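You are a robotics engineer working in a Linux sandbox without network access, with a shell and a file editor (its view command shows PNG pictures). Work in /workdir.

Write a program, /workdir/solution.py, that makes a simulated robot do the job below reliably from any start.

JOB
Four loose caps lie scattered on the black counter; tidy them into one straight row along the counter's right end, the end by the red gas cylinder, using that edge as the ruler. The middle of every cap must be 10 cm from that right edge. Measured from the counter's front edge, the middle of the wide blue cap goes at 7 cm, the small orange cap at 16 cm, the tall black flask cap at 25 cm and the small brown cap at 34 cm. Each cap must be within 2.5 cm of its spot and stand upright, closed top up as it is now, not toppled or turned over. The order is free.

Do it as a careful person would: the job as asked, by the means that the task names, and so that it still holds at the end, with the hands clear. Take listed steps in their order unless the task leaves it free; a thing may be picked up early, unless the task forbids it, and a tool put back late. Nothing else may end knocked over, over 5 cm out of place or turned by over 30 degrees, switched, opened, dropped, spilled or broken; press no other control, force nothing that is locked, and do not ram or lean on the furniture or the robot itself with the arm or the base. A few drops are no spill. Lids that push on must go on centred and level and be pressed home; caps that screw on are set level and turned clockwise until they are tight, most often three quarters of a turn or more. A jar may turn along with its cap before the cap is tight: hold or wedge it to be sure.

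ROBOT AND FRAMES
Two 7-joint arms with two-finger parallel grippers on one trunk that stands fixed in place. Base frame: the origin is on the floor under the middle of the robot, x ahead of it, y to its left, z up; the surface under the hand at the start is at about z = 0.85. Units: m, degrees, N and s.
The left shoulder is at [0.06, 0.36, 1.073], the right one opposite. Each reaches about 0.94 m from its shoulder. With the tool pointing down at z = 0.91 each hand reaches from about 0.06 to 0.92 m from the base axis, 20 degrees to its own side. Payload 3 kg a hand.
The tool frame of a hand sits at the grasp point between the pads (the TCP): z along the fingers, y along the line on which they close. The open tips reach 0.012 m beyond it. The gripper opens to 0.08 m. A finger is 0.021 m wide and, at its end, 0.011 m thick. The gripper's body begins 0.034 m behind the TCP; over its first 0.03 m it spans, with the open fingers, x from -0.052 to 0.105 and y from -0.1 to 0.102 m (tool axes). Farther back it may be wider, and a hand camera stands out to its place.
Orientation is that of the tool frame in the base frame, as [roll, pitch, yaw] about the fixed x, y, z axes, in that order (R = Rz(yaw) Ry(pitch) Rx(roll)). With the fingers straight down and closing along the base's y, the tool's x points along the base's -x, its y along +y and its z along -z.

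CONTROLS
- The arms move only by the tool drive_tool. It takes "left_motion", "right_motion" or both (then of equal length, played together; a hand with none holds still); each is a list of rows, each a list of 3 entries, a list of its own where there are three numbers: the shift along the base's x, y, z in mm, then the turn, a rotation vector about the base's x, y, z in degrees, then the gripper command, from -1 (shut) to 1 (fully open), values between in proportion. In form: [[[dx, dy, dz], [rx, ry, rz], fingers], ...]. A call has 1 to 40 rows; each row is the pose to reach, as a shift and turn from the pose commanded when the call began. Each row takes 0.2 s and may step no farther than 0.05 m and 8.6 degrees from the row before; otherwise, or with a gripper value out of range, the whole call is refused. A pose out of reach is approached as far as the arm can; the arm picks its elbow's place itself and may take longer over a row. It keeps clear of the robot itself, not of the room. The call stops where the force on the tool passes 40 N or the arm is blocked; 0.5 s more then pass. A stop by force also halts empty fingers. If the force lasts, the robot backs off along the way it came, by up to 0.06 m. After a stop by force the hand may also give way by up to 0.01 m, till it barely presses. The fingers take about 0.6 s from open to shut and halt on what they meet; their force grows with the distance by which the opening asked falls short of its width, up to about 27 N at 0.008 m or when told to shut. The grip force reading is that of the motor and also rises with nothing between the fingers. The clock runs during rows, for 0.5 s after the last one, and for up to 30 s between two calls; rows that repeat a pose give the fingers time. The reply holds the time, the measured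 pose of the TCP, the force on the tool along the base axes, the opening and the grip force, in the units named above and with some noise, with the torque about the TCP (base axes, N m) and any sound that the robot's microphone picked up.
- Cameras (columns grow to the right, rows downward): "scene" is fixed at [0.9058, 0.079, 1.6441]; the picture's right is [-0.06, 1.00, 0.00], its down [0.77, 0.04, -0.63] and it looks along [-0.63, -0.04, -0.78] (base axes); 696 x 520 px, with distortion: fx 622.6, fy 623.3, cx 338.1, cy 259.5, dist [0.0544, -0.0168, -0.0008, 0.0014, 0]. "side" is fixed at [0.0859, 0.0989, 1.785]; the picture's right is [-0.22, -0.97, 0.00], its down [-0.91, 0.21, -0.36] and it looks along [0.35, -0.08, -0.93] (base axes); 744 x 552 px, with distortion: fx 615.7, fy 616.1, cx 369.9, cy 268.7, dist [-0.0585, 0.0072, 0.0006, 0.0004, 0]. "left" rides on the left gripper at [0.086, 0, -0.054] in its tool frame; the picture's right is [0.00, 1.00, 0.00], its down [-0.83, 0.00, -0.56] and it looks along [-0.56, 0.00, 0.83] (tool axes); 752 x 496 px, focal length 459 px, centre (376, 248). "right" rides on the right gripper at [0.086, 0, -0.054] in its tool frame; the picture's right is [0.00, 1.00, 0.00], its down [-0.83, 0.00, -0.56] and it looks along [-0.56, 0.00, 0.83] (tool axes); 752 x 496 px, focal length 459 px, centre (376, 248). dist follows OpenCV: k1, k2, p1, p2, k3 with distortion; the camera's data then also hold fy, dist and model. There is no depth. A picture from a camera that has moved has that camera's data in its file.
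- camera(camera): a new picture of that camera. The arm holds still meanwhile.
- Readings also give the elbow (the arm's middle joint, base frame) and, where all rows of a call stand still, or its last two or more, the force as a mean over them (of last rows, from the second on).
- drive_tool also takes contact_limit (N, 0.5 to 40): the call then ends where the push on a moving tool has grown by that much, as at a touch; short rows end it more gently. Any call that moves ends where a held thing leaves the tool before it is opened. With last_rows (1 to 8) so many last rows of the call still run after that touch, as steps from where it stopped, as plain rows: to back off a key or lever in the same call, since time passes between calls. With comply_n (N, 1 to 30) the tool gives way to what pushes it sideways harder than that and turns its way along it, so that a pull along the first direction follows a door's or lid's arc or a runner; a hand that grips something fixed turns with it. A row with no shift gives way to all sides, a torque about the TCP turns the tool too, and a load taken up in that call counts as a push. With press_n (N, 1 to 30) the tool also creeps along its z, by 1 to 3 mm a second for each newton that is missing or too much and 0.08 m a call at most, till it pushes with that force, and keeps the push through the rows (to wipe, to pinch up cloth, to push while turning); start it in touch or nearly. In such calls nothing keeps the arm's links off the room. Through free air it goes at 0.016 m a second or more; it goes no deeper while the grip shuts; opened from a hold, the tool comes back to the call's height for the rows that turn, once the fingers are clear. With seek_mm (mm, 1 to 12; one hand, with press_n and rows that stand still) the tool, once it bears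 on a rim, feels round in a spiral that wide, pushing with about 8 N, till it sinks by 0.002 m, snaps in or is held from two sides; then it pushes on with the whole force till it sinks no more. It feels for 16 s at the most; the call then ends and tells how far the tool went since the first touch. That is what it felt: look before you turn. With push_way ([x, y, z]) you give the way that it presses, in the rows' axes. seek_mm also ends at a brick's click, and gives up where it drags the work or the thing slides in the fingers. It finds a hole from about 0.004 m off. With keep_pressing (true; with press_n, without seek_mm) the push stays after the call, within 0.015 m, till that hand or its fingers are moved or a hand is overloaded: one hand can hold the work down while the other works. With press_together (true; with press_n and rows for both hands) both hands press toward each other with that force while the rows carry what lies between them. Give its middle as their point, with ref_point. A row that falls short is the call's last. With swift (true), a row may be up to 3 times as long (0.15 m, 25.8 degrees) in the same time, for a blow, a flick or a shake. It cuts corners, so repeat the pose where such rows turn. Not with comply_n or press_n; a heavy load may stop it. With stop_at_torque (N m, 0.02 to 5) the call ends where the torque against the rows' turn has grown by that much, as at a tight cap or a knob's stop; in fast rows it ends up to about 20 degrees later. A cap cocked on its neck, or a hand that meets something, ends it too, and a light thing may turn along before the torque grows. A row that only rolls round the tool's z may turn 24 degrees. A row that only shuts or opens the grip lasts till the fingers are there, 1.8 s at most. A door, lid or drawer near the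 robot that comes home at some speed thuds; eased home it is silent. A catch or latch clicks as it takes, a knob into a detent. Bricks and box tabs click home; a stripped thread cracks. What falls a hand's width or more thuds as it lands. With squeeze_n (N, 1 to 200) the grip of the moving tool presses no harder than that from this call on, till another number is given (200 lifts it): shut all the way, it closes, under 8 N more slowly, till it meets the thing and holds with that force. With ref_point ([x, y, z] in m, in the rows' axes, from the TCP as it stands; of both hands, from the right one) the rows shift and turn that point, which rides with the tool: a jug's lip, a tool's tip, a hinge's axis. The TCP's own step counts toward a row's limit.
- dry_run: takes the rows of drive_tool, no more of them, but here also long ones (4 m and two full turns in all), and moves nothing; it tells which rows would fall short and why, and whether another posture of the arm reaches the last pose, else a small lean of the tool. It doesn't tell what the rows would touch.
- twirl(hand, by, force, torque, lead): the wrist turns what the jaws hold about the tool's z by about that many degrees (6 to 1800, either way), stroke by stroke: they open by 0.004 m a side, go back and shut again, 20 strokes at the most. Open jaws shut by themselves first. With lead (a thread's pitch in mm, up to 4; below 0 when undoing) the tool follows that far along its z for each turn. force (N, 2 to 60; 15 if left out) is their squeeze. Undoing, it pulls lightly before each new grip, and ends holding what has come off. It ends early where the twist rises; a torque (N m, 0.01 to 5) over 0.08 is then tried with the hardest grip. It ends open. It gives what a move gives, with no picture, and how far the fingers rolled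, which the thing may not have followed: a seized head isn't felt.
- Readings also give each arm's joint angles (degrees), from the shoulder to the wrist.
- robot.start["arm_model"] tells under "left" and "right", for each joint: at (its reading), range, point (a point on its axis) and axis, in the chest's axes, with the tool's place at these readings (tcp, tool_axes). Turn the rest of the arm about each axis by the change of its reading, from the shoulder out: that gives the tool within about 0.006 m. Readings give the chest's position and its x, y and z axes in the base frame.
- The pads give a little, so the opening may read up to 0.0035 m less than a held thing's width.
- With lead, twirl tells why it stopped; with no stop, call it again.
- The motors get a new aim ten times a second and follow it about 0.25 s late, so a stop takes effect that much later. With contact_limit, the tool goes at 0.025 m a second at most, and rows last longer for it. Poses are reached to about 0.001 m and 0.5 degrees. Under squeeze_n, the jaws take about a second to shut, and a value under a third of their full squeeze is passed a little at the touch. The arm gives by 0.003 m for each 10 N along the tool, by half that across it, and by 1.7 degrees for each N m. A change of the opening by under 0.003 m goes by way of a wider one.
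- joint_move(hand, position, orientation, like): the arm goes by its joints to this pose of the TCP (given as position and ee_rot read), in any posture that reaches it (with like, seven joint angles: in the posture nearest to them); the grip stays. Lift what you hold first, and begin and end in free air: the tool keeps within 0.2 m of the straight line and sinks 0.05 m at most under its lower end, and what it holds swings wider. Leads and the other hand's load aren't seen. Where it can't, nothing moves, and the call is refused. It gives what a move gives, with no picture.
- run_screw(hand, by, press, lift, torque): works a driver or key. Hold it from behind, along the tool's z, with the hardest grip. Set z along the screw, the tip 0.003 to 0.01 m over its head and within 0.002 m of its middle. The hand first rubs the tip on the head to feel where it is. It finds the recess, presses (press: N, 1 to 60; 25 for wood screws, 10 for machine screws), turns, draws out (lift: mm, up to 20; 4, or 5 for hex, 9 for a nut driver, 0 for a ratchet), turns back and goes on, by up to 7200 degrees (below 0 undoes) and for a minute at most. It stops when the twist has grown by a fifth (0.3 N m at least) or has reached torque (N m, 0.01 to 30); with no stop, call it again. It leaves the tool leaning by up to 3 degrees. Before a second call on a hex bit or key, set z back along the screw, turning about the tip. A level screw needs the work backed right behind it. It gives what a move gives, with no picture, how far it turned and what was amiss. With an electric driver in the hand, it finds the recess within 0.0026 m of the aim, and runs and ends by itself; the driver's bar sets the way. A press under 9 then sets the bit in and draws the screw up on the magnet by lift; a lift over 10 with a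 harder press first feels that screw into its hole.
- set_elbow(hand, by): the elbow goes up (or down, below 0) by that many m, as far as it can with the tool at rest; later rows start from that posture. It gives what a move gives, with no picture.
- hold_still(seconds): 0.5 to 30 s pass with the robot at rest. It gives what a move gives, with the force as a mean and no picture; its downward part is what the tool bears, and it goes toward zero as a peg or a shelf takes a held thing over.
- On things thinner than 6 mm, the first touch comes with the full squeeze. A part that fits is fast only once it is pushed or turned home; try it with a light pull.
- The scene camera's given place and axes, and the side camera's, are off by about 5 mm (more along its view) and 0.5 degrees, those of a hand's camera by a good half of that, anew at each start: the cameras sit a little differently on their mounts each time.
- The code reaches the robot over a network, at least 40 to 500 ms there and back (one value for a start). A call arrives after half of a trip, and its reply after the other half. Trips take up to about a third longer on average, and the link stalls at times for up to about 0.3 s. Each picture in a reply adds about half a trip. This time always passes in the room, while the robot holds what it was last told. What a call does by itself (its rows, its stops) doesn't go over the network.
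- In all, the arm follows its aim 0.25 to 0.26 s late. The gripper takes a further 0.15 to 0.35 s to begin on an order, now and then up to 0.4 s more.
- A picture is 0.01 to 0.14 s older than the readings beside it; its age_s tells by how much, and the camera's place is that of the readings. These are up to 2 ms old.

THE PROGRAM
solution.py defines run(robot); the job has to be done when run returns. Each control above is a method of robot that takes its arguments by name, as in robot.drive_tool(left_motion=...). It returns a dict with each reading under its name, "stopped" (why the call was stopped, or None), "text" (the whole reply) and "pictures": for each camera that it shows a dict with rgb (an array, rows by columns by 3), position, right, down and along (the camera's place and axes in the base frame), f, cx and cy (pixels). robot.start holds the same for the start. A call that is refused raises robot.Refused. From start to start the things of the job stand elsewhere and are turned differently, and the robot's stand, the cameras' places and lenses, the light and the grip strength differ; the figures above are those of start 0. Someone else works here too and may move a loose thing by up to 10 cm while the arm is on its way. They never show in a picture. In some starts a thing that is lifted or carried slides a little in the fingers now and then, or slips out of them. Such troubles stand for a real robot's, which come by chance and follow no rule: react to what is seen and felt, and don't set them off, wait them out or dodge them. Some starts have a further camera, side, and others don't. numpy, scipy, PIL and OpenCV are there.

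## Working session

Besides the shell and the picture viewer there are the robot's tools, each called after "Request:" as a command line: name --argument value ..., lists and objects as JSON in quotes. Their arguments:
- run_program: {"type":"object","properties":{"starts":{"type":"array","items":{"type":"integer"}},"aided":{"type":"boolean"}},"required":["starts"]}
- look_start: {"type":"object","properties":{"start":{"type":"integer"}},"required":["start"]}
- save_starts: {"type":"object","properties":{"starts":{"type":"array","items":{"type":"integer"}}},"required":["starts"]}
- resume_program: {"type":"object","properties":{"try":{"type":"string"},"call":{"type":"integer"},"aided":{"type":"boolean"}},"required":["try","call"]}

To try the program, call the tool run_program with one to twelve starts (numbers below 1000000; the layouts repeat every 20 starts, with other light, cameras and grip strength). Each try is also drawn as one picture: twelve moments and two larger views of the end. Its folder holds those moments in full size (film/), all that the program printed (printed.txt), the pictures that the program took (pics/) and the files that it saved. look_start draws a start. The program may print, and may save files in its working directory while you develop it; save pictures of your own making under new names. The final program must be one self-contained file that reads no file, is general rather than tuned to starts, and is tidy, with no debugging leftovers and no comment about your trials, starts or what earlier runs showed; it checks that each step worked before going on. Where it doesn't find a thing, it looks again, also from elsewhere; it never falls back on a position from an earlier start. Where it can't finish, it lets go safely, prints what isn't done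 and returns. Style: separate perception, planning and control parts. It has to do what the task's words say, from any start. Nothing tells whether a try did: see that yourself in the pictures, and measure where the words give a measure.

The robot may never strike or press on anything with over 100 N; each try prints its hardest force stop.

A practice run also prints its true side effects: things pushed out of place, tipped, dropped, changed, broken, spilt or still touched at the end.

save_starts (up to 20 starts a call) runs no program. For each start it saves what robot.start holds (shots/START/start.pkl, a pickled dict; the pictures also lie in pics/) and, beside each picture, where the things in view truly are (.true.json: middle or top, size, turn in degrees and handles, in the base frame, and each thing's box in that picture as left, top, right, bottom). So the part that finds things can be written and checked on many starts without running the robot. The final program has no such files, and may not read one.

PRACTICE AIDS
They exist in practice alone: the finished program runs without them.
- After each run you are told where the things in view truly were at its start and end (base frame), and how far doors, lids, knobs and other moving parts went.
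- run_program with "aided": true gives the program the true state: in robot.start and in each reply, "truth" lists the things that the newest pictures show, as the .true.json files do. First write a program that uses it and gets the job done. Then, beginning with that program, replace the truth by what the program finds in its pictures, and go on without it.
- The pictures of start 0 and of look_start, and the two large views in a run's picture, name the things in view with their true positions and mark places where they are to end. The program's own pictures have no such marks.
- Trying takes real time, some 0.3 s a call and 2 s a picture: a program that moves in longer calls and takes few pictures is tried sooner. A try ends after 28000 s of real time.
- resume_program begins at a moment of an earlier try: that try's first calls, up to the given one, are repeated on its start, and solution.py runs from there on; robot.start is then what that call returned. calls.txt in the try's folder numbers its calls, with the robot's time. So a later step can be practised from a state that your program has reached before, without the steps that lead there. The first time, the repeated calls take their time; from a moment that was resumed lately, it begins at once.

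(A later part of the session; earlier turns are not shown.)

```bash
cd /workdir && sed -n 1,420p solution.py
```

```text
"""Tidy four loose caps into a row along the right end of the counter.

The right hand's camera finds the counter's corner, the stove, its hose and the caps.
A planner picks the order, the hand's attitude and a low, clear path for each cap.
Every step is checked by touch, grip width or a new picture, and redone if need be.
"""
import contextlib
import functools
import itertools
from collections import Counter
from dataclasses import dataclass, field, replace

import cv2
import numpy as np
from scipy.optimize import least_squares
from scipy.spatial.transform import Rotation


# ======================================================================================
# The job, the things and the robot (m and degrees)
# ======================================================================================

@dataclass(frozen=True)
class Cap:
    name: str
    from_front: float   # its place in the row
    grip_height: float  # of the TCP over the counter
    profile: tuple      # (height, radius) from the open rim up to the closed top

    @property
    def radius(self):
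        return self.profile[0][1]

    @property
    def height(self):
        return self.profile[-1][0]


SMALL_PROFILE = ((0, 0.0196), (0.016, 0.0192), (0.018, 0.0175))
BLUE = Cap("blue", 0.07, 0.018, ((0, 0.0327), (0.024, 0.032), (0.026, 0.031)))
ORANGE = Cap("orange", 0.16, 0.0155, SMALL_PROFILE)
BLACK = Cap("black", 0.25, 0.047,
            ((0, 0.0372), (0.025, 0.0355), (0.061, 0.0335), (0.0645, 0.0317), (0.066, 0.026)))
BROWN = Cap("brown", 0.34, 0.0155, SMALL_PROFILE)
CAPS = (BLUE, ORANGE, BLACK, BROWN)
UPRIGHT, LYING, UPSIDE_DOWN = 0, 90, 180
FROM_RIGHT = 0.10
ALLOWED_ERROR = 0.025
ACCEPTED_ERROR = 0.010

COUNTER_Z = 0.85
COUNTER_NOSE = 0.003  # the rounded front edge reaches this far beyond where it shows
STOVE_HEIGHT = 0.083
STOVE_SIZE = np.array([0.33, 0.57])
STOVE_BURNERS = (0.155, 0.425)  # from its right side; the knobs lie in front of them

SHOULDER = np.array([0.06, -0.36, 1.073])
UPPER_ARM, FOREARM, WRIST_LENGTH = 0.33, 0.39, 0.21
WRIST_REACH = 0.775
LEAST_WRIST_BEND = 20
WRIST_TURN = (-110, 195)  # the hand's yaw relative to its bearing from the shoulder
MAX_OPENING = 0.08
SQUEEZE = 0.0055  # by how much the opening asked falls short of a held cap's width
CAMERA_AT = np.array([0.086, 0.0, -0.054])
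CAMERA_AXES = np.array([[0, 1, 0], [-0.8273, 0, -0.5617], [-0.5617, 0, 0.8273]])
LEFT_HAND_REST = np.array([0.28, 0.62, 1.25])
TRAVEL_Z = COUNTER_Z + 0.16
FREE_AIR_Z = COUNTER_Z + 0.25
HOVER = 0.087  # over a cap's top, for a close look


class Failure(Exception):
    """The job can't be taken any further."""


# ======================================================================================
# Geometry
# ======================================================================================

def direction(degrees):
    angle = np.radians(degrees)
    return np.stack([np.cos(angle), np.sin(angle)], -1)


def circle(count):
    return direction(np.linspace(0, 360, count, endpoint=False))


def quarter_turn(vectors):
    return vectors[..., ::-1] * [-1, 1]


def at_height(xy, z):
    return np.concatenate([xy, np.broadcast_to(z, xy.shape[:-1])[..., None]], -1)


def distance(a, b):
    return np.linalg.norm(np.subtract(a, b), axis=-1)


def mesh(first, second):
    return np.stack(np.meshgrid(first, second, indexing="ij"), -1)


@dataclass
class Frame:
    """A front right corner; local coordinates run (to the back, to the left)."""
    origin: np.ndarray
    yaw: float

    @property
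    def axes(self):
        return direction([self.yaw, self.yaw + 90])

    def to_base(self, local):
        return self.origin + np.asarray(local) @ self.axes

    def to_local(self, xy):
        return (xy - self.origin) @ self.axes.T


@dataclass(frozen=True, eq=False)
class Stance:
    """How a cap rests: where its middle is, and how far and where to its closed top is tipped."""
    xy: np.ndarray
    lean: float = UPRIGHT
    heading: float = 0.0

    @property
    def rotation(self):
        return Rotation.from_euler("ZY", [self.heading, self.lean], degrees=True).as_matrix()

    def is_like(self, other, tolerance):
        """Whether the two look the same in outline, whichever end is the open one."""
        if self.lean == other.lean == LYING:
            same_axis = abs(direction(self.heading) @ direction(other.heading)) > 0.97
        else:
            same_axis = LYING not in (self.lean, other.lean)
        return same_axis and distance(self.xy, other.xy) < tolerance

    def turned_over(self):
        return Stance(self.xy, 180 - self.lean, self.heading + 180)


def rings(cap, stance, count=72):
    """Points (ring, point, xyz) on the cap's outside, from the open rim to the closed top."""
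    points = np.array([at_height(radius * circle(count), z - cap.height / 2) for z, radius in cap.profile])
    points = points @ stance.rotation.T
    return points + [*stance.xy, COUNTER_Z - points[..., 2].min()]


def pose(xy, z, yaw, tilt=0.0, roll=0.0):
    """A hand pose. At yaw 0 the camera is on the robot's side; a positive tilt raises it."""
    return np.array([xy[0], xy[1], z, yaw, tilt, roll], float)


def at_z(poses, z):
    """The same pose or poses at another height."""
    poses = poses.copy()
    poses[..., 2] = z
    return poses


def attitude(poses):
    """Tool rotation matrices of one or more poses."""
    return Rotation.from_euler("ZYX", poses[..., 3:], degrees=True).as_matrix() * [-1, 1, -1]


# ======================================================================================
# Perception
# ======================================================================================

PLAN_CELL = 0.002
PLAN_GRID = mesh(np.arange(0.1, 1.0, PLAN_CELL), np.arange(-0.55, 0.75, PLAN_CELL))


def sample(image, px):
    """Bilinear look-up of pixels (..., 2); zero outside the image."""
    flat = px.reshape(-1, 2).astype(np.float32)
    padded = np.pad(flat, ((0, -len(flat) % 512), (0, 0))).reshape(-1, 512, 2)
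    values = cv2.remap(image, padded, None, cv2.INTER_LINEAR).reshape(-1, *image.shape[2:])
    return values[:len(flat)].reshape(px.shape[:-1] + image.shape[2:])


def edge_field(tone, faint):
    """Per pixel (cos 2a, sin 2a, 1) of the gradient's angle a, fading out for faint edges."""
    gx = cv2.Sobel(tone, cv2.CV_32F, 1, 0, scale=1 / 8)
    gy = cv2.Sobel(tone, cv2.CV_32F, 0, 1, scale=1 / 8)
    xx, yy, xy = (gx * gx).mean(2), (gy * gy).mean(2), (gx * gy).mean(2)
    power = xx + yy + faint ** 2
    return np.dstack([(xx - yy) / power, 2 * xy / power, np.ones_like(xx)])


class View:
    """A picture of the hand camera, taken with the fingers open."""

    def __init__(self, picture, mount):
        self.rgb = cv2.GaussianBlur(picture["rgb"].astype(np.float32), (0, 0), 0.8)
        self.focal = picture["f"]
        self.centre = np.array([picture["cx"], picture["cy"]]) - 0.5
        self.given_position = np.array(picture["position"])
        self.given_axes = np.array([picture[key] for key in ("right", "down", "along")])
        self.set_mount(mount)
        self.valid = self._outside_fingers()
        blur = 1.0 if self.position[2] > COUNTER_Z + 0.3 else 1.8
        tone = cv2.GaussianBlur(np.log(self.rgb + 15), (0, 0), blur)
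        self.edges = edge_field(tone, 0.009 / blur) * self.valid[..., None]

    def set_mount(self, mount):
        """Correct the given camera pose by a shift and a turn in the camera's own axes."""
        self.position = self.given_position + mount[:3] @ self.given_axes
        self.axes = Rotation.from_rotvec(mount[3:]).as_matrix() @ self.given_axes

    def project(self, points):
        local = (points - self.position) @ self.axes.T
        return self.centre + self.focal * local[..., :2] / np.maximum(local[..., 2:], 1e-3)

    def sees(self, points):
        return sample(self.valid, self.project(points)) > 0.99

    def edge_support(self, px, normals):
        """How well edges with these normals run through these pixels, and which are in view."""
        cos2, sin2, seen = np.moveaxis(sample(self.edges, px), -1, 0)
        nx, ny = normals[..., 0], normals[..., 1]
        return (cos2 * (nx * nx - ny * ny) + sin2 * 2 * nx * ny) / (nx * nx + ny * ny + 1e-12), seen

    def counter_grey(self, counter):
        """The counter's typical colour, as a reference for brightness and colour cast."""
        places = counter.to_base(mesh(np.arange(0.02, 0.6, 0.01), np.arange(0.02, 0.7, 0.01)))
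        points = at_height(places, COUNTER_Z)
        colours = sample(self.rgb, self.project(points))[self.sees(points)]
        return np.median(colours if len(colours) else self.rgb.reshape(-1, 3), 0) + 1

    def _outside_fingers(self):
        valid = np.zeros(self.rgb.shape[:2], np.float32)
        valid[2:-2, 2:-2] = 1
        section = ((-0.005, 0.013), (0.017, 0.013), (0.032, -0.03), (-0.005, -0.03))
        for side in (-1, 1):
            corners = [(x, side * (MAX_OPENING / 2 + y), z) for x in (-0.012, 0.012) for y, z in section]
            local = (corners - CAMERA_AT) @ CAMERA_AXES.T
            px = self.centre + self.focal * local[:, :2] / local[:, 2:]
            cv2.fillConvexPoly(valid, cv2.convexHull(px.astype(np.int32)), 0)
        return valid


# --- counter, stove and hose ----------------------------------------------------------

def find_corner(views, z, faint, length, allowed=None):
    """The right-angled corner at height z whose two edges show best in all views together."""
    edges = 0
    for view in views:
        px = view.project(at_height(PLAN_GRID, z))
        tone = cv2.GaussianBlur(sample(np.log(view.rgb + 15), px), (0, 0), 0.8)
        seen = cv2.erode(sample(view.valid, px), np.ones((7, 7))) > 0.99
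        edges = edges + edge_field(tone, faint) * seen[..., None]
    cells = int(length / PLAN_CELL)
    middle = PLAN_GRID.mean((0, 1))

    def mean_along(support, seen, size):
        total, count = (cv2.boxFilter(np.float32(a), -1, size, anchor=(0, 0), borderType=cv2.BORDER_CONSTANT)
                        for a in (support, seen))
        return np.maximum(total, 0) / np.maximum(count, 1.5)

    def best_at(yaw):
        places = Frame(middle, yaw).to_base(PLAN_GRID - middle)
        turned = sample(edges, ((places - PLAN_GRID[0, 0]) / PLAN_CELL)[..., ::-1])
        sideways = turned[..., :2] @ direction(-2 * yaw)
        score = np.sqrt(mean_along(sideways, turned[..., 2], (1, cells))
                        * mean_along(-sideways, turned[..., 2], (cells, 1)))
        if allowed is not None:
            score = score * allowed(places)
        index = np.unravel_index(np.argmax(score), score.shape)
        return score[index], Frame(places[index], yaw)

    _, rough = max(map(best_at, np.arange(-25, 25.1, 1.0)), key=lambda found: found[0])
    score, corner = max(map(best_at, rough.yaw + np.arange(-0.75, 0.8, 0.25)), key=lambda found: found[0])
    return corner if score > 0.5 else None


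def find_counter(views):
    corner = find_corner(views, COUNTER_Z, 0.04, 0.4)
    return corner and Frame(corner.to_base([-COUNTER_NOSE, 0]), corner.yaw)


def find_stove(views, counter):
    return find_corner(views, COUNTER_Z + STOVE_HEIGHT, 0.015, 0.3,
                       lambda places: (counter.to_local(places) > 0.04).all(-1))


def find_hose(views, counter, stove, stances):
    """Points (x, y, top) over the counter that look orange from every side and are no cap."""
    spots = counter.to_base(mesh(np.arange(0.01, 0.6, 0.005), np.arange(0.01, 0.6, 0.005))).reshape(-1, 2)
    spots = spots[(stove.to_local(spots) < 0).any(-1)]
    for stance in stances:
        spots = spots[distance(spots, stance.xy) > 0.05]
    greys = [view.counter_grey(counter) for view in views]
    tops = {}
    for z in COUNTER_Z + np.arange(0.005, 0.065, 0.005):
        points = at_height(spots, z)
        seen, orange = 0, 0
        for view, grey in zip(views, greys):
            red, green, blue = (sample(view.rgb, view.project(points)) / grey).T
            in_view = view.sees(points)
            seen += in_view
            orange += in_view & (red > 1.1) & (red > 2.6 * blue) & (green > 1.3 * blue)
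        for xy in spots[(orange >= 2) & (orange >= 0.75 * seen)]:
            tops[tuple(np.round(xy / 0.02))] = z
    return [(0.02 * i, 0.02 * j, z) for (i, j), z in tops.items()]


# --- caps -----------------------------------------------------------------------------

SEARCH_TILE = mesh(*[0.003 * np.arange(-7, 8)] * 2)
SEARCH_MIDDLES = mesh(np.arange(0.02, 0.62, 0.045), np.arange(0.02, 0.77, 0.045))


@dataclass
class Sighting:
    view: View
    stance: Stance
    match: float  # 1 for a clean edge all round the outline, about 0 for clutter


def contour(view, body, count=90):
    """Evenly spread points on the silhouette of a convex body, and their normals in the picture."""
    body = body.reshape(-1, 3)
    px = view.project(body)
    hull = cv2.convexHull(px.astype(np.float32), returnPoints=False)[:, 0]
    hull = np.r_[hull, hull[0]]
    arc = np.r_[0, np.cumsum(distance(px[hull[1:]], px[hull[:-1]]))]
    steps = np.linspace(0, arc[-1], count, endpoint=False)
    points = np.stack([np.interp(steps, arc, coordinate) for coordinate in body[hull].T], 1)
    px = view.project(points)
    normals = quarter_turn(np.roll(px, 1, 0) - np.roll(px, -1, 0))
    return points, normals / (np.linalg.norm(normals, axis=1, keepdims=True) + 1e-9)


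def outline(view, body, count=90):
    points, normals = contour(view, body, count)
    return view.project(points), normals


def likely_stances(view, cap, lean, counter, stove, count=8):
    """The places and headings on the counter at which the picture best fits the cap's silhouette."""
    headings = range(0, 360 if cap is BLACK else 180, 10) if lean == LYING else [0]  # only the black one tapers
    grid = counter.to_base(SEARCH_MIDDLES[:, None, :, None] + SEARCH_TILE[:, None])
    in_view = view.sees(at_height(grid, COUNTER_Z + cap.height / 2)) & (stove.to_local(grid) < 0).any(-1)
    scores = np.zeros(in_view.shape + (len(headings),), np.float32)
    for i, j in np.argwhere(in_view.any((1, 3))):
        middle = counter.to_base(SEARCH_MIDDLES[i, j])
        shifts = at_height(grid[i, :, j, :, None] - middle, 0.0)
        for k, heading in enumerate(headings):
            points, normals = contour(view, rings(cap, Stance(middle, lean, heading), 36), 60)
            support, _ = view.edge_support(view.project(points[::2] + shifts), normals[::2])
            scores[i, :, j, :, k] = support.mean(-1)
    score = (scores.max(-1) * in_view).reshape(len(grid) * len(SEARCH_TILE), -1)
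    peaks = np.flatnonzero((score == cv2.dilate(score, np.ones((7, 7)))) & (score > 0.25))
    places, turns = grid.reshape(-1, 2), np.take(headings, scores.argmax(-1)).ravel()
    return [Stance(places[peak], lean, turns[peak]) for peak in peaks[np.argsort(-score.flat[peaks])[:count]]]


def model_edges(view, cap, stance):
    """The silhouette and, where a standing cap's top meets its side sharply, the near part of that rim."""
    body = rings(cap, stance)
    px, normals = outline(view, body)
    if cap is BLACK or stance.lean == LYING:
        return px, normals
    rim, rim_normals = outline(view, body[-2:].mean(0) if stance.lean == UPRIGHT else body[0], 72)
    inner = np.einsum("ijk,jk->ij", px[None] - rim[:, None], normals).min(1) > 3
    return np.vstack([px, rim[inner]]), np.vstack([normals, rim_normals[inner]])


def slide_onto_edges(view, cap, stance, reach):
    """The stance shifted to where the model meets the strongest edges, and how well it does."""
    px, normals = model_edges(view, cap, stance)
    middle = at_height(stance.xy, COUNTER_Z + 0.7 * cap.height)
    px_per_m = (view.project(middle + 1e-3 * np.eye(3)[:2]) - view.project(middle)) * 1e3
    span = int(reach * np.linalg.norm(px_per_m, axis=1).sum()) + 4
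    probes = px[:, None] + np.arange(-4 * span, 4 * span + 1)[:, None] / 4 * normals[:, None]
    step, along = 0.5 * normals[:, None], quarter_turn(normals)[:, None]
    change = sum(sample(view.rgb, probes + slide * along + step) - sample(view.rgb, probes + slide * along - step)
                 for slide in (-1.5, 0, 1.5))
    if cap is not BLACK:  # colour edges tell a cap from its shadow better than brightness
        change -= 0.7 * change.mean(-1, keepdims=True)
    strength = np.linalg.norm(change, axis=-1) * sample(view.valid, probes)
    strength = (strength / (strength.max(1, keepdims=True) + 6)) ** 2
    shifts = mesh(*[np.linspace(-reach, reach, 33)] * 2).reshape(-1, 2)
    index = np.rint(4 * (shifts @ px_per_m @ normals.T + span)).astype(int)
    fit = strength[np.arange(len(px)), index].mean(1)
    return replace(stance, xy=stance.xy + shifts[np.argmax(fit)]), fit.max()


def fit_cap(view, cap, stance):
    """Fit the cap's model to the picture, near this stance; None if too little of it is in view."""
    for reach, turns in ((0.004, np.add.outer([0, 180], range(-9, 10, 3)).ravel()), (0.0015, range(-2, 3))):
        tries = [replace(stance, heading=stance.heading + turn) for turn in (turns if stance.lean == LYING else [0])]
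        stance, _ = max((slide_onto_edges(view, cap, turned, reach) for turned in tries), key=lambda fit: fit[1])
    support, seen = view.edge_support(*outline(view, rings(cap, stance)))
    return Sighting(view, stance, support.sum() / seen.sum()) if seen.mean() > 0.75 else None


def cap_by_colour(sighting, shape, grey):
    """The cap that has the colour found within this outline, if any."""
    view = sighting.view
    rim, _ = outline(view, rings(shape, sighting.stance), 36)
    px = rim.mean(0) + (rim - rim.mean(0)) * np.linspace(0.25, 0.95, 12)[:, None, None]
    red, green, blue = (sample(view.rgb, px)[sample(view.valid, px) > 0.5] / grey).T
    warmth = np.log((red + 0.1) / (blue + 0.1))
    if np.median(warmth) < -0.4:
        return BLUE
    if np.percentile(warmth, 85) > 0.7 and np.percentile((green - blue) / (blue + 0.5), 92) > 0.55:
        return ORANGE
    if np.percentile(warmth, 85) > 0.26:
        return BROWN
    return BLACK if abs(np.median(warmth)) < 0.2 else None


def with_open_end_found(view, cap, stance):
    """The stance, turned over if the end that faces the camera looks like the other one.
```

View /tmp/m.png

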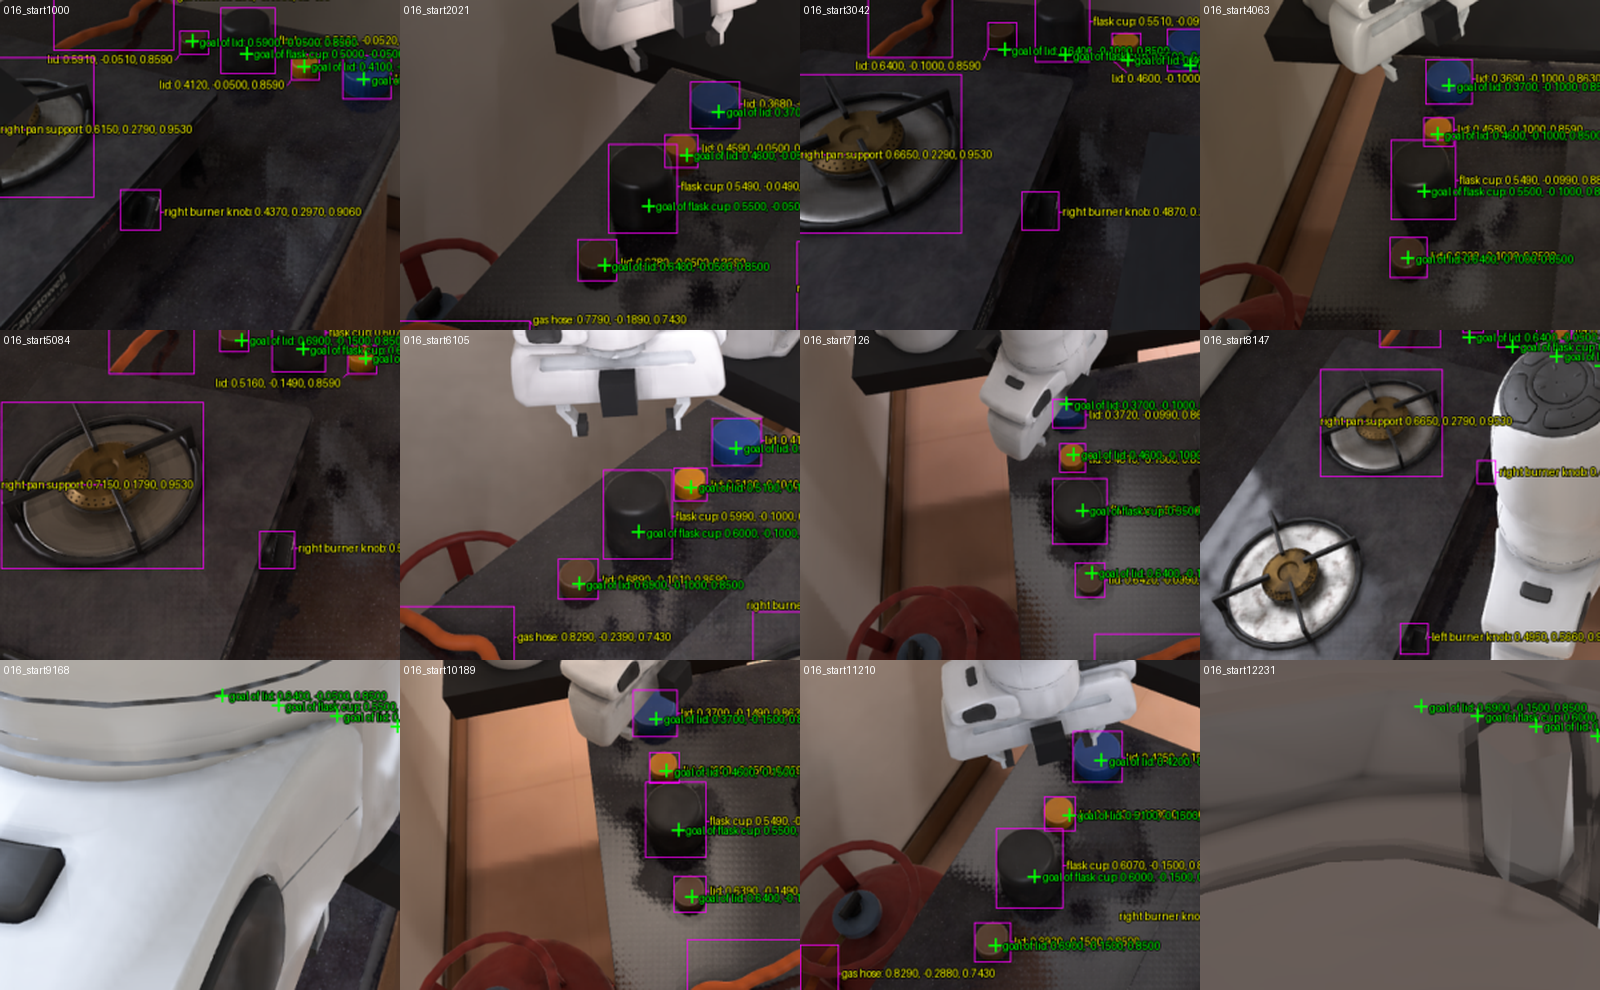

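```bash
cd /workdir && sed -n 420,860p solution.py
```

```text
    The open end shows a rim round a darker, unevenly lit hollow; the closed top is smooth.
    """
    body = rings(cap, stance, 36)
    ends = body[[0, -1]].mean(1)
    toward_camera = view.position - ends.mean(0)
    facing = (ends[1] - ends[0]) @ toward_camera / cap.height / np.linalg.norm(toward_camera)
    if stance.lean == LYING and (abs(facing) < 0.3 or cap is BLACK):  # the black one's taper tells
        return stance

    def tone(radii):
        points = ends[int(facing > 0)] + radii[:, None, None] * (body[0] - ends[0]) / cap.radius
        return np.log(sample(view.rgb, view.project(points)).max(-1) + 10)

    rim, middle = tone(np.linspace(0.875, 0.975, 5) * cap.radius), tone(np.linspace(0.3, 0.85, 16) * cap.profile[-1][1])
    if stance.lean == LYING:
        hollow = np.ptp(np.percentile(middle, [10, 90])) > 0.37
    else:
        hollow = np.median(rim.max(0) - np.median(middle, 0)) > 0.26
    return stance.turned_over() if hollow == (facing > 0) else stance


def sight_caps(view, counter, stove, last_seen, maybe_fallen=()):
    """Everything in one picture that has the shape and colour of a cap, by cap."""
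    grey = view.counter_grey(counter)
    sightings = {cap: [] for cap in CAPS}
    searches = [(UPRIGHT, alike) for alike in ([BLUE], [BLACK], [ORANGE, BROWN])]
    searches += [(lean, [cap]) for cap in maybe_fallen for lean in (LYING, UPSIDE_DOWN)]
    for lean, alike in searches:
        known = [last_seen[cap] for cap in alike if cap in last_seen and last_seen[cap].lean == lean == LYING]
        for stance in likely_stances(view, alike[0], lean, counter, stove) + known:
            sighting = fit_cap(view, alike[0], stance)
            if sighting and sighting.match > 0.5:
                cap = cap_by_colour(sighting, alike[0], grey)
                if cap in alike:
                    sightings[cap].append(replace(sighting, stance=with_open_end_found(view, cap, sighting.stance)))
    return sightings


def agreeing(sightings, expected=None):
    """The best supported group of one cap's sightings, and its evidence; empty if none is convincing.

    A faint sighting counts only if another view, or the expected place, agrees with it.
    """
    best, best_evidence = [], 0.26
    for seed in sightings:
        near = sorted((s for s in sightings if s.stance.is_like(seed.stance, 0.015)), key=lambda s: s.match)
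        group = list({id(s.view): s for s in near}.values())
        evidence = sum(s.match - 0.42 for s in group)
        if expected and distance(seed.stance.xy, expected.xy) < 0.015:
            evidence += 0.15
        if evidence > best_evidence:
            best, best_evidence = group, evidence
    return best, best_evidence


def sighted_together(seen, expected):
    """From the sightings in several pictures, the convincing group for each cap that has one."""
    left = {cap: [s for sightings in seen for s in sightings[cap]] for cap in CAPS}
    groups = {}
    while left:
        best = {cap: agreeing(sightings, expected.get(cap)) for cap, sightings in left.items()}
        surest = max(best, key=lambda cap: best[cap][1])
        if not best[surest][0]:
            break
        groups[surest] = best[surest][0]
        taken = groups[surest][0].stance.xy
        left = {cap: [s for s in sightings if distance(s.stance.xy, taken) > 0.015]
                for cap, sightings in left.items() if cap is not surest}
    return groups


def merged_stances(groups):
    def merged(group):
        weights = [s.match ** 4 / (s.view.position[2] - COUNTER_Z) ** 2 for s in group]
        return replace(group[np.argmax(weights)].stance, xy=np.average([s.stance.xy for s in group], 0, weights))

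    return {cap: merged(group) for cap, group in groups.items()}


def calibrate_mount(groups):
    """The camera's offset on its mount that makes the views agree about where the caps are."""
    groups = {cap: group for cap, group in groups.items() if len(group) > 1}
    marks = [(k, s.view, COUNTER_Z + 0.7 * cap.height, s.stance.xy)
             for k, (cap, group) in enumerate(groups.items()) for s in group]
    pixels = [view.project(at_height(xy, z)) for _, view, z, xy in marks]

    def residuals(x):
        mount, places = x[:6], x[6:].reshape(-1, 2)
        errors = [mount[:3] / 0.003, mount[3:] / np.radians(0.3)]
        for (k, view, z, _), px in zip(marks, pixels):
            view.set_mount(mount)
            errors.append((view.project(at_height(places[k], z)) - px) / 0.5)
        return np.concatenate(errors)

    start = np.concatenate([np.zeros(6)] + [stance.xy for stance in merged_stances(groups).values()])
    return least_squares(residuals, start, loss="soft_l1", x_scale=1e-3).x[:6]


# ======================================================================================
# Planning
# ======================================================================================

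LEVEL_TILTS = [(tilt, tilt) for tilt in (0, -12, -25, 16, 32)]  # when taking and when setting down
TIPPING_TILTS = [pair[::way] for pair in ((-40, 50), (-32, 58), (-32, 50)) for way in (1, -1)]
LEAST_CLEARANCE = 0.003
EASY_CLEARANCE = 0.025
CARRY_MARGIN = 0.012


@dataclass
class Obstacle:
    """An upright block or cylinder that stands on the counter."""
    frame: Frame
    top: float
    half_size: tuple = (0, 0)
    radius: float = 0.0

    def gap(self, xy):
        beyond = np.maximum(np.abs(self.frame.to_local(xy)) - self.half_size, 0)
        return np.hypot(beyond[..., 0], beyond[..., 1]) - self.radius


@dataclass
class Move:
    """One cap taken from the first pose to the last, by way of the others and raised by lift."""
    cap: Cap
    poses: np.ndarray
    lift: float
    cost: float

    @property
    def place(self):
        return self.poses[-1, :2]

    @property
    def tips(self):
        return self.poses[0, 4] != self.poses[-1, 4]


@dataclass
class Scene:
    counter: Frame
    stove: Frame
    fixtures: list
    stances: dict = field(default_factory=dict)  # as last seen
    lost: frozenset = frozenset()                # the caps that the latest search didn't find

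    def goal(self, cap):
        return self.counter.to_base([cap.from_front, FROM_RIGHT])

    def in_place(self, cap, tolerance=ACCEPTED_ERROR):
        return (cap not in self.lost and self.stances[cap].lean == UPRIGHT
                and distance(self.stances[cap].xy, self.goal(cap)) < tolerance)

    def stands_as_known(self, cap, stance):
        return stance and stance.lean == UPRIGHT and cap in self.stances and stance.is_like(self.stances[cap], 0.015)

    def to_move(self):
        return [cap for cap in CAPS if cap not in self.lost and not self.in_place(cap)]

    def with_cap_at(self, cap, xy):
        return replace(self, stances={**self.stances, cap: Stance(xy)})

    def obstacles_for(self, cap):
        return self.fixtures + [cap_obstacle(*item) for item in self.stances.items() if item[0] is not cap]


def cap_obstacle(cap, stance):
    frame = Frame(stance.xy, stance.heading)
    if stance.lean == LYING:
        return Obstacle(frame, COUNTER_Z + 2 * cap.radius, half_size=(cap.height / 2, cap.radius))
    return Obstacle(frame, COUNTER_Z + cap.height, radius=cap.radius)


def stove_obstacles(stove):
    def part(local, height, **shape):
        return Obstacle(Frame(stove.to_base(local), stove.yaw), COUNTER_Z + height, **shape)

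    parts = [part(STOVE_SIZE / 2, STOVE_HEIGHT + 0.002, half_size=STOVE_SIZE / 2 + 0.003)]
    for across in STOVE_BURNERS:
        parts.append(part([0.173, across], 0.125, radius=0.1))
        parts.append(part([-0.012, across + 0.012], 0.08, half_size=(0.014, 0.024)))
    return parts


def shoulder_obstacles():
    return [Obstacle(Frame(SHOULDER[:2] * [1, side], 0), SHOULDER[2] + 0.2, radius=0.07) for side in (1, -1)]


def hose_obstacles(points):
    return [Obstacle(Frame(np.array([x, y]), 0), z + 0.003, radius=0.015) for x, y, z in points]


def opening_for(cap):
    return min(MAX_OPENING, 2 * cap.radius + 0.018)


def grip_height(cap, tilt):
    """How high to hold a standing cap, with the finger tips off the counter and the palm off the cap."""
    cos, sin = direction(abs(tilt))
    return max(cap.grip_height, 0.012 * cos + 0.0105 * sin + 0.003, cap.height - (0.031 - cap.radius * sin) / cos)


def carry_lift(cap):
    """Low enough for a cap that slips out to land as it stood, and clear of the finger tips."""
    return max(0.025, cap.height - cap.grip_height + 0.018)


@functools.cache
def hand_points(opening):
    """Points on the outside of the fingers, the gripper, its camera and the wrist (tool frame)."""
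    def rectangle(x0, x1, y0, y1, z):
        grid = mesh(*(np.linspace(a, b, int(np.ceil(abs(b - a) / 0.011)) + 1) for a, b in ((x0, x1), (y0, y1))))
        return at_height(np.vstack([grid[0], grid[-1], grid[1:-1, 0], grid[1:-1, -1]]), z)

    parts = [rectangle(0.08, 0.095, -0.015, 0.015, -0.047), rectangle(0.069, 0.106, -0.015, 0.015, -0.064),
             rectangle(0.03, 0.07, -0.005, 0.005, -0.075),
             at_height(0.09 * circle(20), -0.11), at_height(0.145 * circle(24), -0.2)]
    for half_width, z in ((0.022, -0.034), (0.029, -0.048), (0.032, -0.066), (0.032, -0.085)):
        parts.append(rectangle(-half_width, half_width, -0.103, 0.103, z))
    for z in (-0.042, -0.063, -0.085):
        parts.append(rectangle(-0.053, -0.03, -0.024, 0.024, z))
    for side, (thickness, z) in itertools.product((-1, 1), ((0.012, 0.012), (0.015, -0.008), (0.028, -0.028))):
        parts.append(rectangle(-0.011, 0.011, side * opening / 2, side * (opening / 2 + thickness), z))
    return np.vstack(parts)


def carried(points, poses):
    """Points of the tool frame in the base frame, for each pose."""
    return poses[:, None, :3] + points @ attitude(poses).transpose(0, 2, 1)


def hand_at(poses, opening):
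    return carried(hand_points(opening), poses)


def nearby(obstacles, poses):
    reach = 0.27 if poses[:, 4].any() else 0.15
    return [obstacle for obstacle in obstacles if obstacle.gap(poses[:, :2]).min() < reach]


def clearance(points, obstacles):
    """For each set of points (n, m, 3), its least distance from the obstacles."""
    least = np.full(len(points), np.inf)
    for obstacle in obstacles:
        aside = np.maximum(obstacle.gap(points[..., :2]), 0)
        least = np.minimum(least, np.hypot(aside, np.maximum(points[..., 2] - obstacle.top, 0)).min(1))
    return least


def room_around(cap, xy, obstacles):
    return np.min([obstacle.gap(xy) for obstacle in obstacles], 0) - cap.radius


def tightness(gap):
    return (np.maximum(EASY_CLEARANCE - gap, 0) / 0.01) ** 2


def bearing(xy):
    return np.degrees(np.arctan2(xy[..., 1] - SHOULDER[1], xy[..., 0] - SHOULDER[0]))


def wrist_at(poses):
    return poses[..., :3] - WRIST_LENGTH * attitude(poses)[..., 2]


def overreach(poses):
    """How much too far from the shoulder these poses would put the wrist."""
    return distance(wrist_at(poses), SHOULDER) - WRIST_REACH


def wrist_bend(poses):
    """How much more steeply than the forearm the fingers point down, with the elbow up."""
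    wrist, fingers = wrist_at(poses), attitude(poses)[..., 2]
    span = distance(wrist, SHOULDER)
    forearm = (np.arccos(np.clip((FOREARM ** 2 + span ** 2 - UPPER_ARM ** 2) / (2 * FOREARM * span), -1, 1))
               - np.arcsin((wrist[..., 2] - SHOULDER[2]) / span))
    outward = (fingers[..., :2] * direction(bearing(wrist))).sum(-1)
    return np.degrees(np.arctan2(-fingers[..., 2], outward) - forearm)


def within_reach(target):
    """The pose, drawn toward the shoulder at the same height till the arm reaches it."""
    target = target.copy()
    while overreach(target) > 0:
        target[:2] -= 0.005 * direction(bearing(target))
    target[3] = np.clip(target[3], *(bearing(target) + np.array(WRIST_TURN)))
    return target


def interpolate(poses, step, turn):
    """Evenly spread poses along the corners given, at most step m and turn degrees apart."""
    path = [poses[0]]
    for a, b in zip(poses, poses[1:]):
        count = int(max(distance(a[:3], b[:3]) / step, distance(a[3:], b[3:]) / turn)) + 1
        path.extend(np.linspace(a, b, count + 1)[1:])


def poses_round(xy, height, tilt):
    return np.array([pose(xy, COUNTER_Z + height, yaw, tilt) for yaw in range(-120, 300, 10)])


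def grip_costs(cap, poses, obstacles):
    """How awkward each pose is for the open hand; infinite where it doesn't fit or reach."""
    turn = poses[:, 3] - bearing(poses)
    usable = ((turn > WRIST_TURN[0]) & (turn < WRIST_TURN[1])
              & (overreach(poses) < 0) & (wrist_bend(poses) > LEAST_WRIST_BEND))
    gap = np.zeros(len(poses))
    if usable.any():
        points = hand_at(poses[usable], opening_for(cap))
        gap[usable] = clearance(points, nearby(obstacles, poses)) * (points[0, :, 2].min() > COUNTER_Z + 0.0025)
    return np.where(gap > LEAST_CLEARANCE, tightness(gap) + np.abs(turn) / 600, np.inf)


def taking_poses(cap, stance, first, last):
    """Poses to take the cap with the first tilt, and the height at which it rests again at the last."""
    if stance.lean == LYING:
        below, beside = cap.radius, cap.height / 2 if first == last else grip_height(cap, 90 - abs(first))
        takes = np.array([pose(stance.xy + (beside - cap.height / 2) * direction(toward), COUNTER_Z + below,
                               toward + 180 * (first < 0), first)
                          for toward in stance.heading % 360 + 180 * np.arange(-4, 3)])
    else:
        below, beside = grip_height(cap, first), cap.radius
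        takes = poses_round(stance.xy, below, first)
    return takes, direction(abs(last - first)) @ [below, beside]


def stance_after(stance, take, put):
    """How the cap will rest; it turns with the hand."""
    top = attitude(put) @ attitude(take).T @ stance.rotation[:, 2]
    lean = UPRIGHT if top[2] > 0.7 else UPSIDE_DOWN if top[2] < -0.7 else LYING
    return Stance(put[:2], lean, np.degrees(np.arctan2(top[1], top[0])))


def righting_cost(cap, stance, obstacles):
    """A rough cost of the quarter turns that the cap needs. The end that the hand leans over comes up."""
    if stance.lean == UPRIGHT:
        return 0
    takes = [taking_poses(cap, stance, *tilts)[0] for tilts in ((-32, 50), (50, -32))]
    if stance.lean == LYING:
        takes = [poses[attitude(poses)[:, :2, 2] @ direction(stance.heading) < 0] for poses in takes]
    return stance.lean / 15 + min(20, *(grip_costs(cap, poses, obstacles).min() for poses in takes))


def grip_pairs(cap, stance, end, obstacles, count):
    """The best clearly different pairs of poses to carry a cap, or to bring a fallen one nearer upright."""
    pairs = []
    for first, last in LEVEL_TILTS if stance.lean == UPRIGHT else LEVEL_TILTS[:1] + TIPPING_TILTS:
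        takes, height = taking_poses(cap, stance, first, last)
        take_cost = grip_costs(cap, takes, obstacles)
        if not np.isfinite(take_cost).any():
            continue
        puts = poses_round(end, height, last)
        cost = take_cost[:, None] + grip_costs(cap, puts, obstacles) + np.abs(takes[:, None, 3] - puts[:, 3]) / 150
        cost += (first / 20) ** 2 if first == last else (90 - abs(last - first)) / 8
        while np.isfinite(cost).any():
            i, j = np.unravel_index(np.argmin(cost), cost.shape)
            pairs.append((cost[i, j], takes[i], puts[j]))
            cost[np.ix_(np.abs(takes[:, 3] - takes[i, 3]) < 45, np.abs(puts[:, 3] - puts[j, 3]) < 45)] = np.inf
    if stance.lean != UPRIGHT:
        now = righting_cost(cap, stance, obstacles)
        later = [righting_cost(cap, stance_after(stance, take, put), obstacles) for _, take, put in pairs]
        pairs = [(cost + left, take, put) for (cost, take, put), left in zip(pairs, later) if left < now - 2]
    return sorted(pairs, key=lambda pair: pair[0])[:count]


def routes(scene, cap, start, end, obstacles, count=5):
    """Short ways (cost, bend) for the cap that keep it over bare counter."""
    bends = scene.counter.to_base(mesh(np.arange(0.06, 0.42, 0.025), np.arange(0.06, 0.55, 0.025))).reshape(-1, 2)
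    bends = np.vstack([(start + end) / 2, bends])
    share = np.linspace(0, 1, 16)[:, None, None]
    tracks = np.concatenate([start + share * (bends - start), bends + share * (end - bends)])
    room = room_around(cap, tracks, obstacles)
    passes_over = (room < np.minimum(0.004, min(room[0, 0], room[-1, 0]) - 0.001)).any(0)
    cost = 6 * (distance(bends, start) + distance(bends, end)) + tightness(room).mean(0) + 8 * passes_over
    chosen = []
    for index in np.argsort(cost):
        if all(distance(bends[index], bend) > 0.045 for _, bend in chosen):
            chosen.append((cost[index], bends[index]))
            if len(chosen) == count:
                break
    return chosen


def lift_needed(cap, stance, poses, obstacles):
    """How high the cap must be raised for it and the hand to pass everything on this way."""
    path = interpolate(poses, 0.012, 7)
    held = (rings(cap, stance, 16)[[0, -2]].reshape(-1, 3) - poses[0, :3]) @ attitude(poses[0])
    points = np.concatenate([hand_at(path, 2 * cap.radius), carried(held, path)], 1)
    obstacles = nearby(obstacles, path)
    margin = CARRY_MARGIN
    for end in (0, -1):  # the margin may be no wider than the room at either end
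        room = clearance(points[[end]], obstacles)[0]
        margin = np.minimum(margin, 0.7 * room + 0.2 * distance(path[:, :2], path[end, :2]))
    lift = carry_lift(cap)
    for obstacle in obstacles:
        close = np.maximum(obstacle.gap(points[..., :2]), 0) < margin[:, None]
        if close.any():
            lift = max(lift, obstacle.top + CARRY_MARGIN - points[close, 2].min())
    return lift


def moves_to(scene, cap, end, count=3):
    """Ways to bring the cap to end, best first; none if it or that place is hemmed in."""
    stance, obstacles = scene.stances[cap], scene.obstacles_for(cap)
    if room_around(cap, end, obstacles) < 0.006:
        return []
    ways = routes(scene, cap, stance.xy, end, obstacles)
    moves = []
    for grip_cost, take, put in grip_pairs(cap, stance, end, obstacles, count):
        best = Move(cap, None, 0, np.inf)
        for way_cost, bend in ways:
            if grip_cost + way_cost >= best.cost:
                break
            share = distance(stance.xy, bend) / (distance(stance.xy, bend) + distance(bend, end) + 1e-9)
            poses = np.array([take, np.r_[bend, (take + share * (put - take))[2:]], put])
            lift = lift_needed(cap, stance, poses, obstacles)
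            cost = grip_cost + way_cost + 150 * (lift - carry_lift(cap))
            if cost < best.cost:
                best = Move(cap, poses, lift, cost)
        moves.append(best)
    return sorted(moves, key=lambda move: move.cost)


def spare_places(scene, cap, count=3):
    """Roomy places, off the row and near the cap, at which to set it aside."""
    places = scene.counter.to_base(mesh(np.arange(0.06, 0.4, 0.02), np.arange(0.06, 0.55, 0.02))).reshape(-1, 2)
    row = [cap_obstacle(other, Stance(scene.goal(other))) for other in CAPS if other is not cap]
    room = room_around(cap, places, scene.obstacles_for(cap) + row)
    away = distance(places, scene.stances[cap].xy)
    merit = np.where((room > 0.012) & (away > 0.04), np.minimum(room, 0.06) - 0.08 * away, -np.inf)
    return spread_out(places, merit, count)


def tipping_places(scene, cap, count=3):
    """Places near a fallen cap, and far from the edges, with room for the slanted hand."""
    places = scene.counter.to_base(mesh(np.arange(0.08, 0.36, 0.02), np.arange(0.08, 0.5, 0.02))).reshape(-1, 2)
    room = room_around(cap, places, scene.obstacles_for(cap))
    away = distance(places, scene.stances[cap].xy)
```

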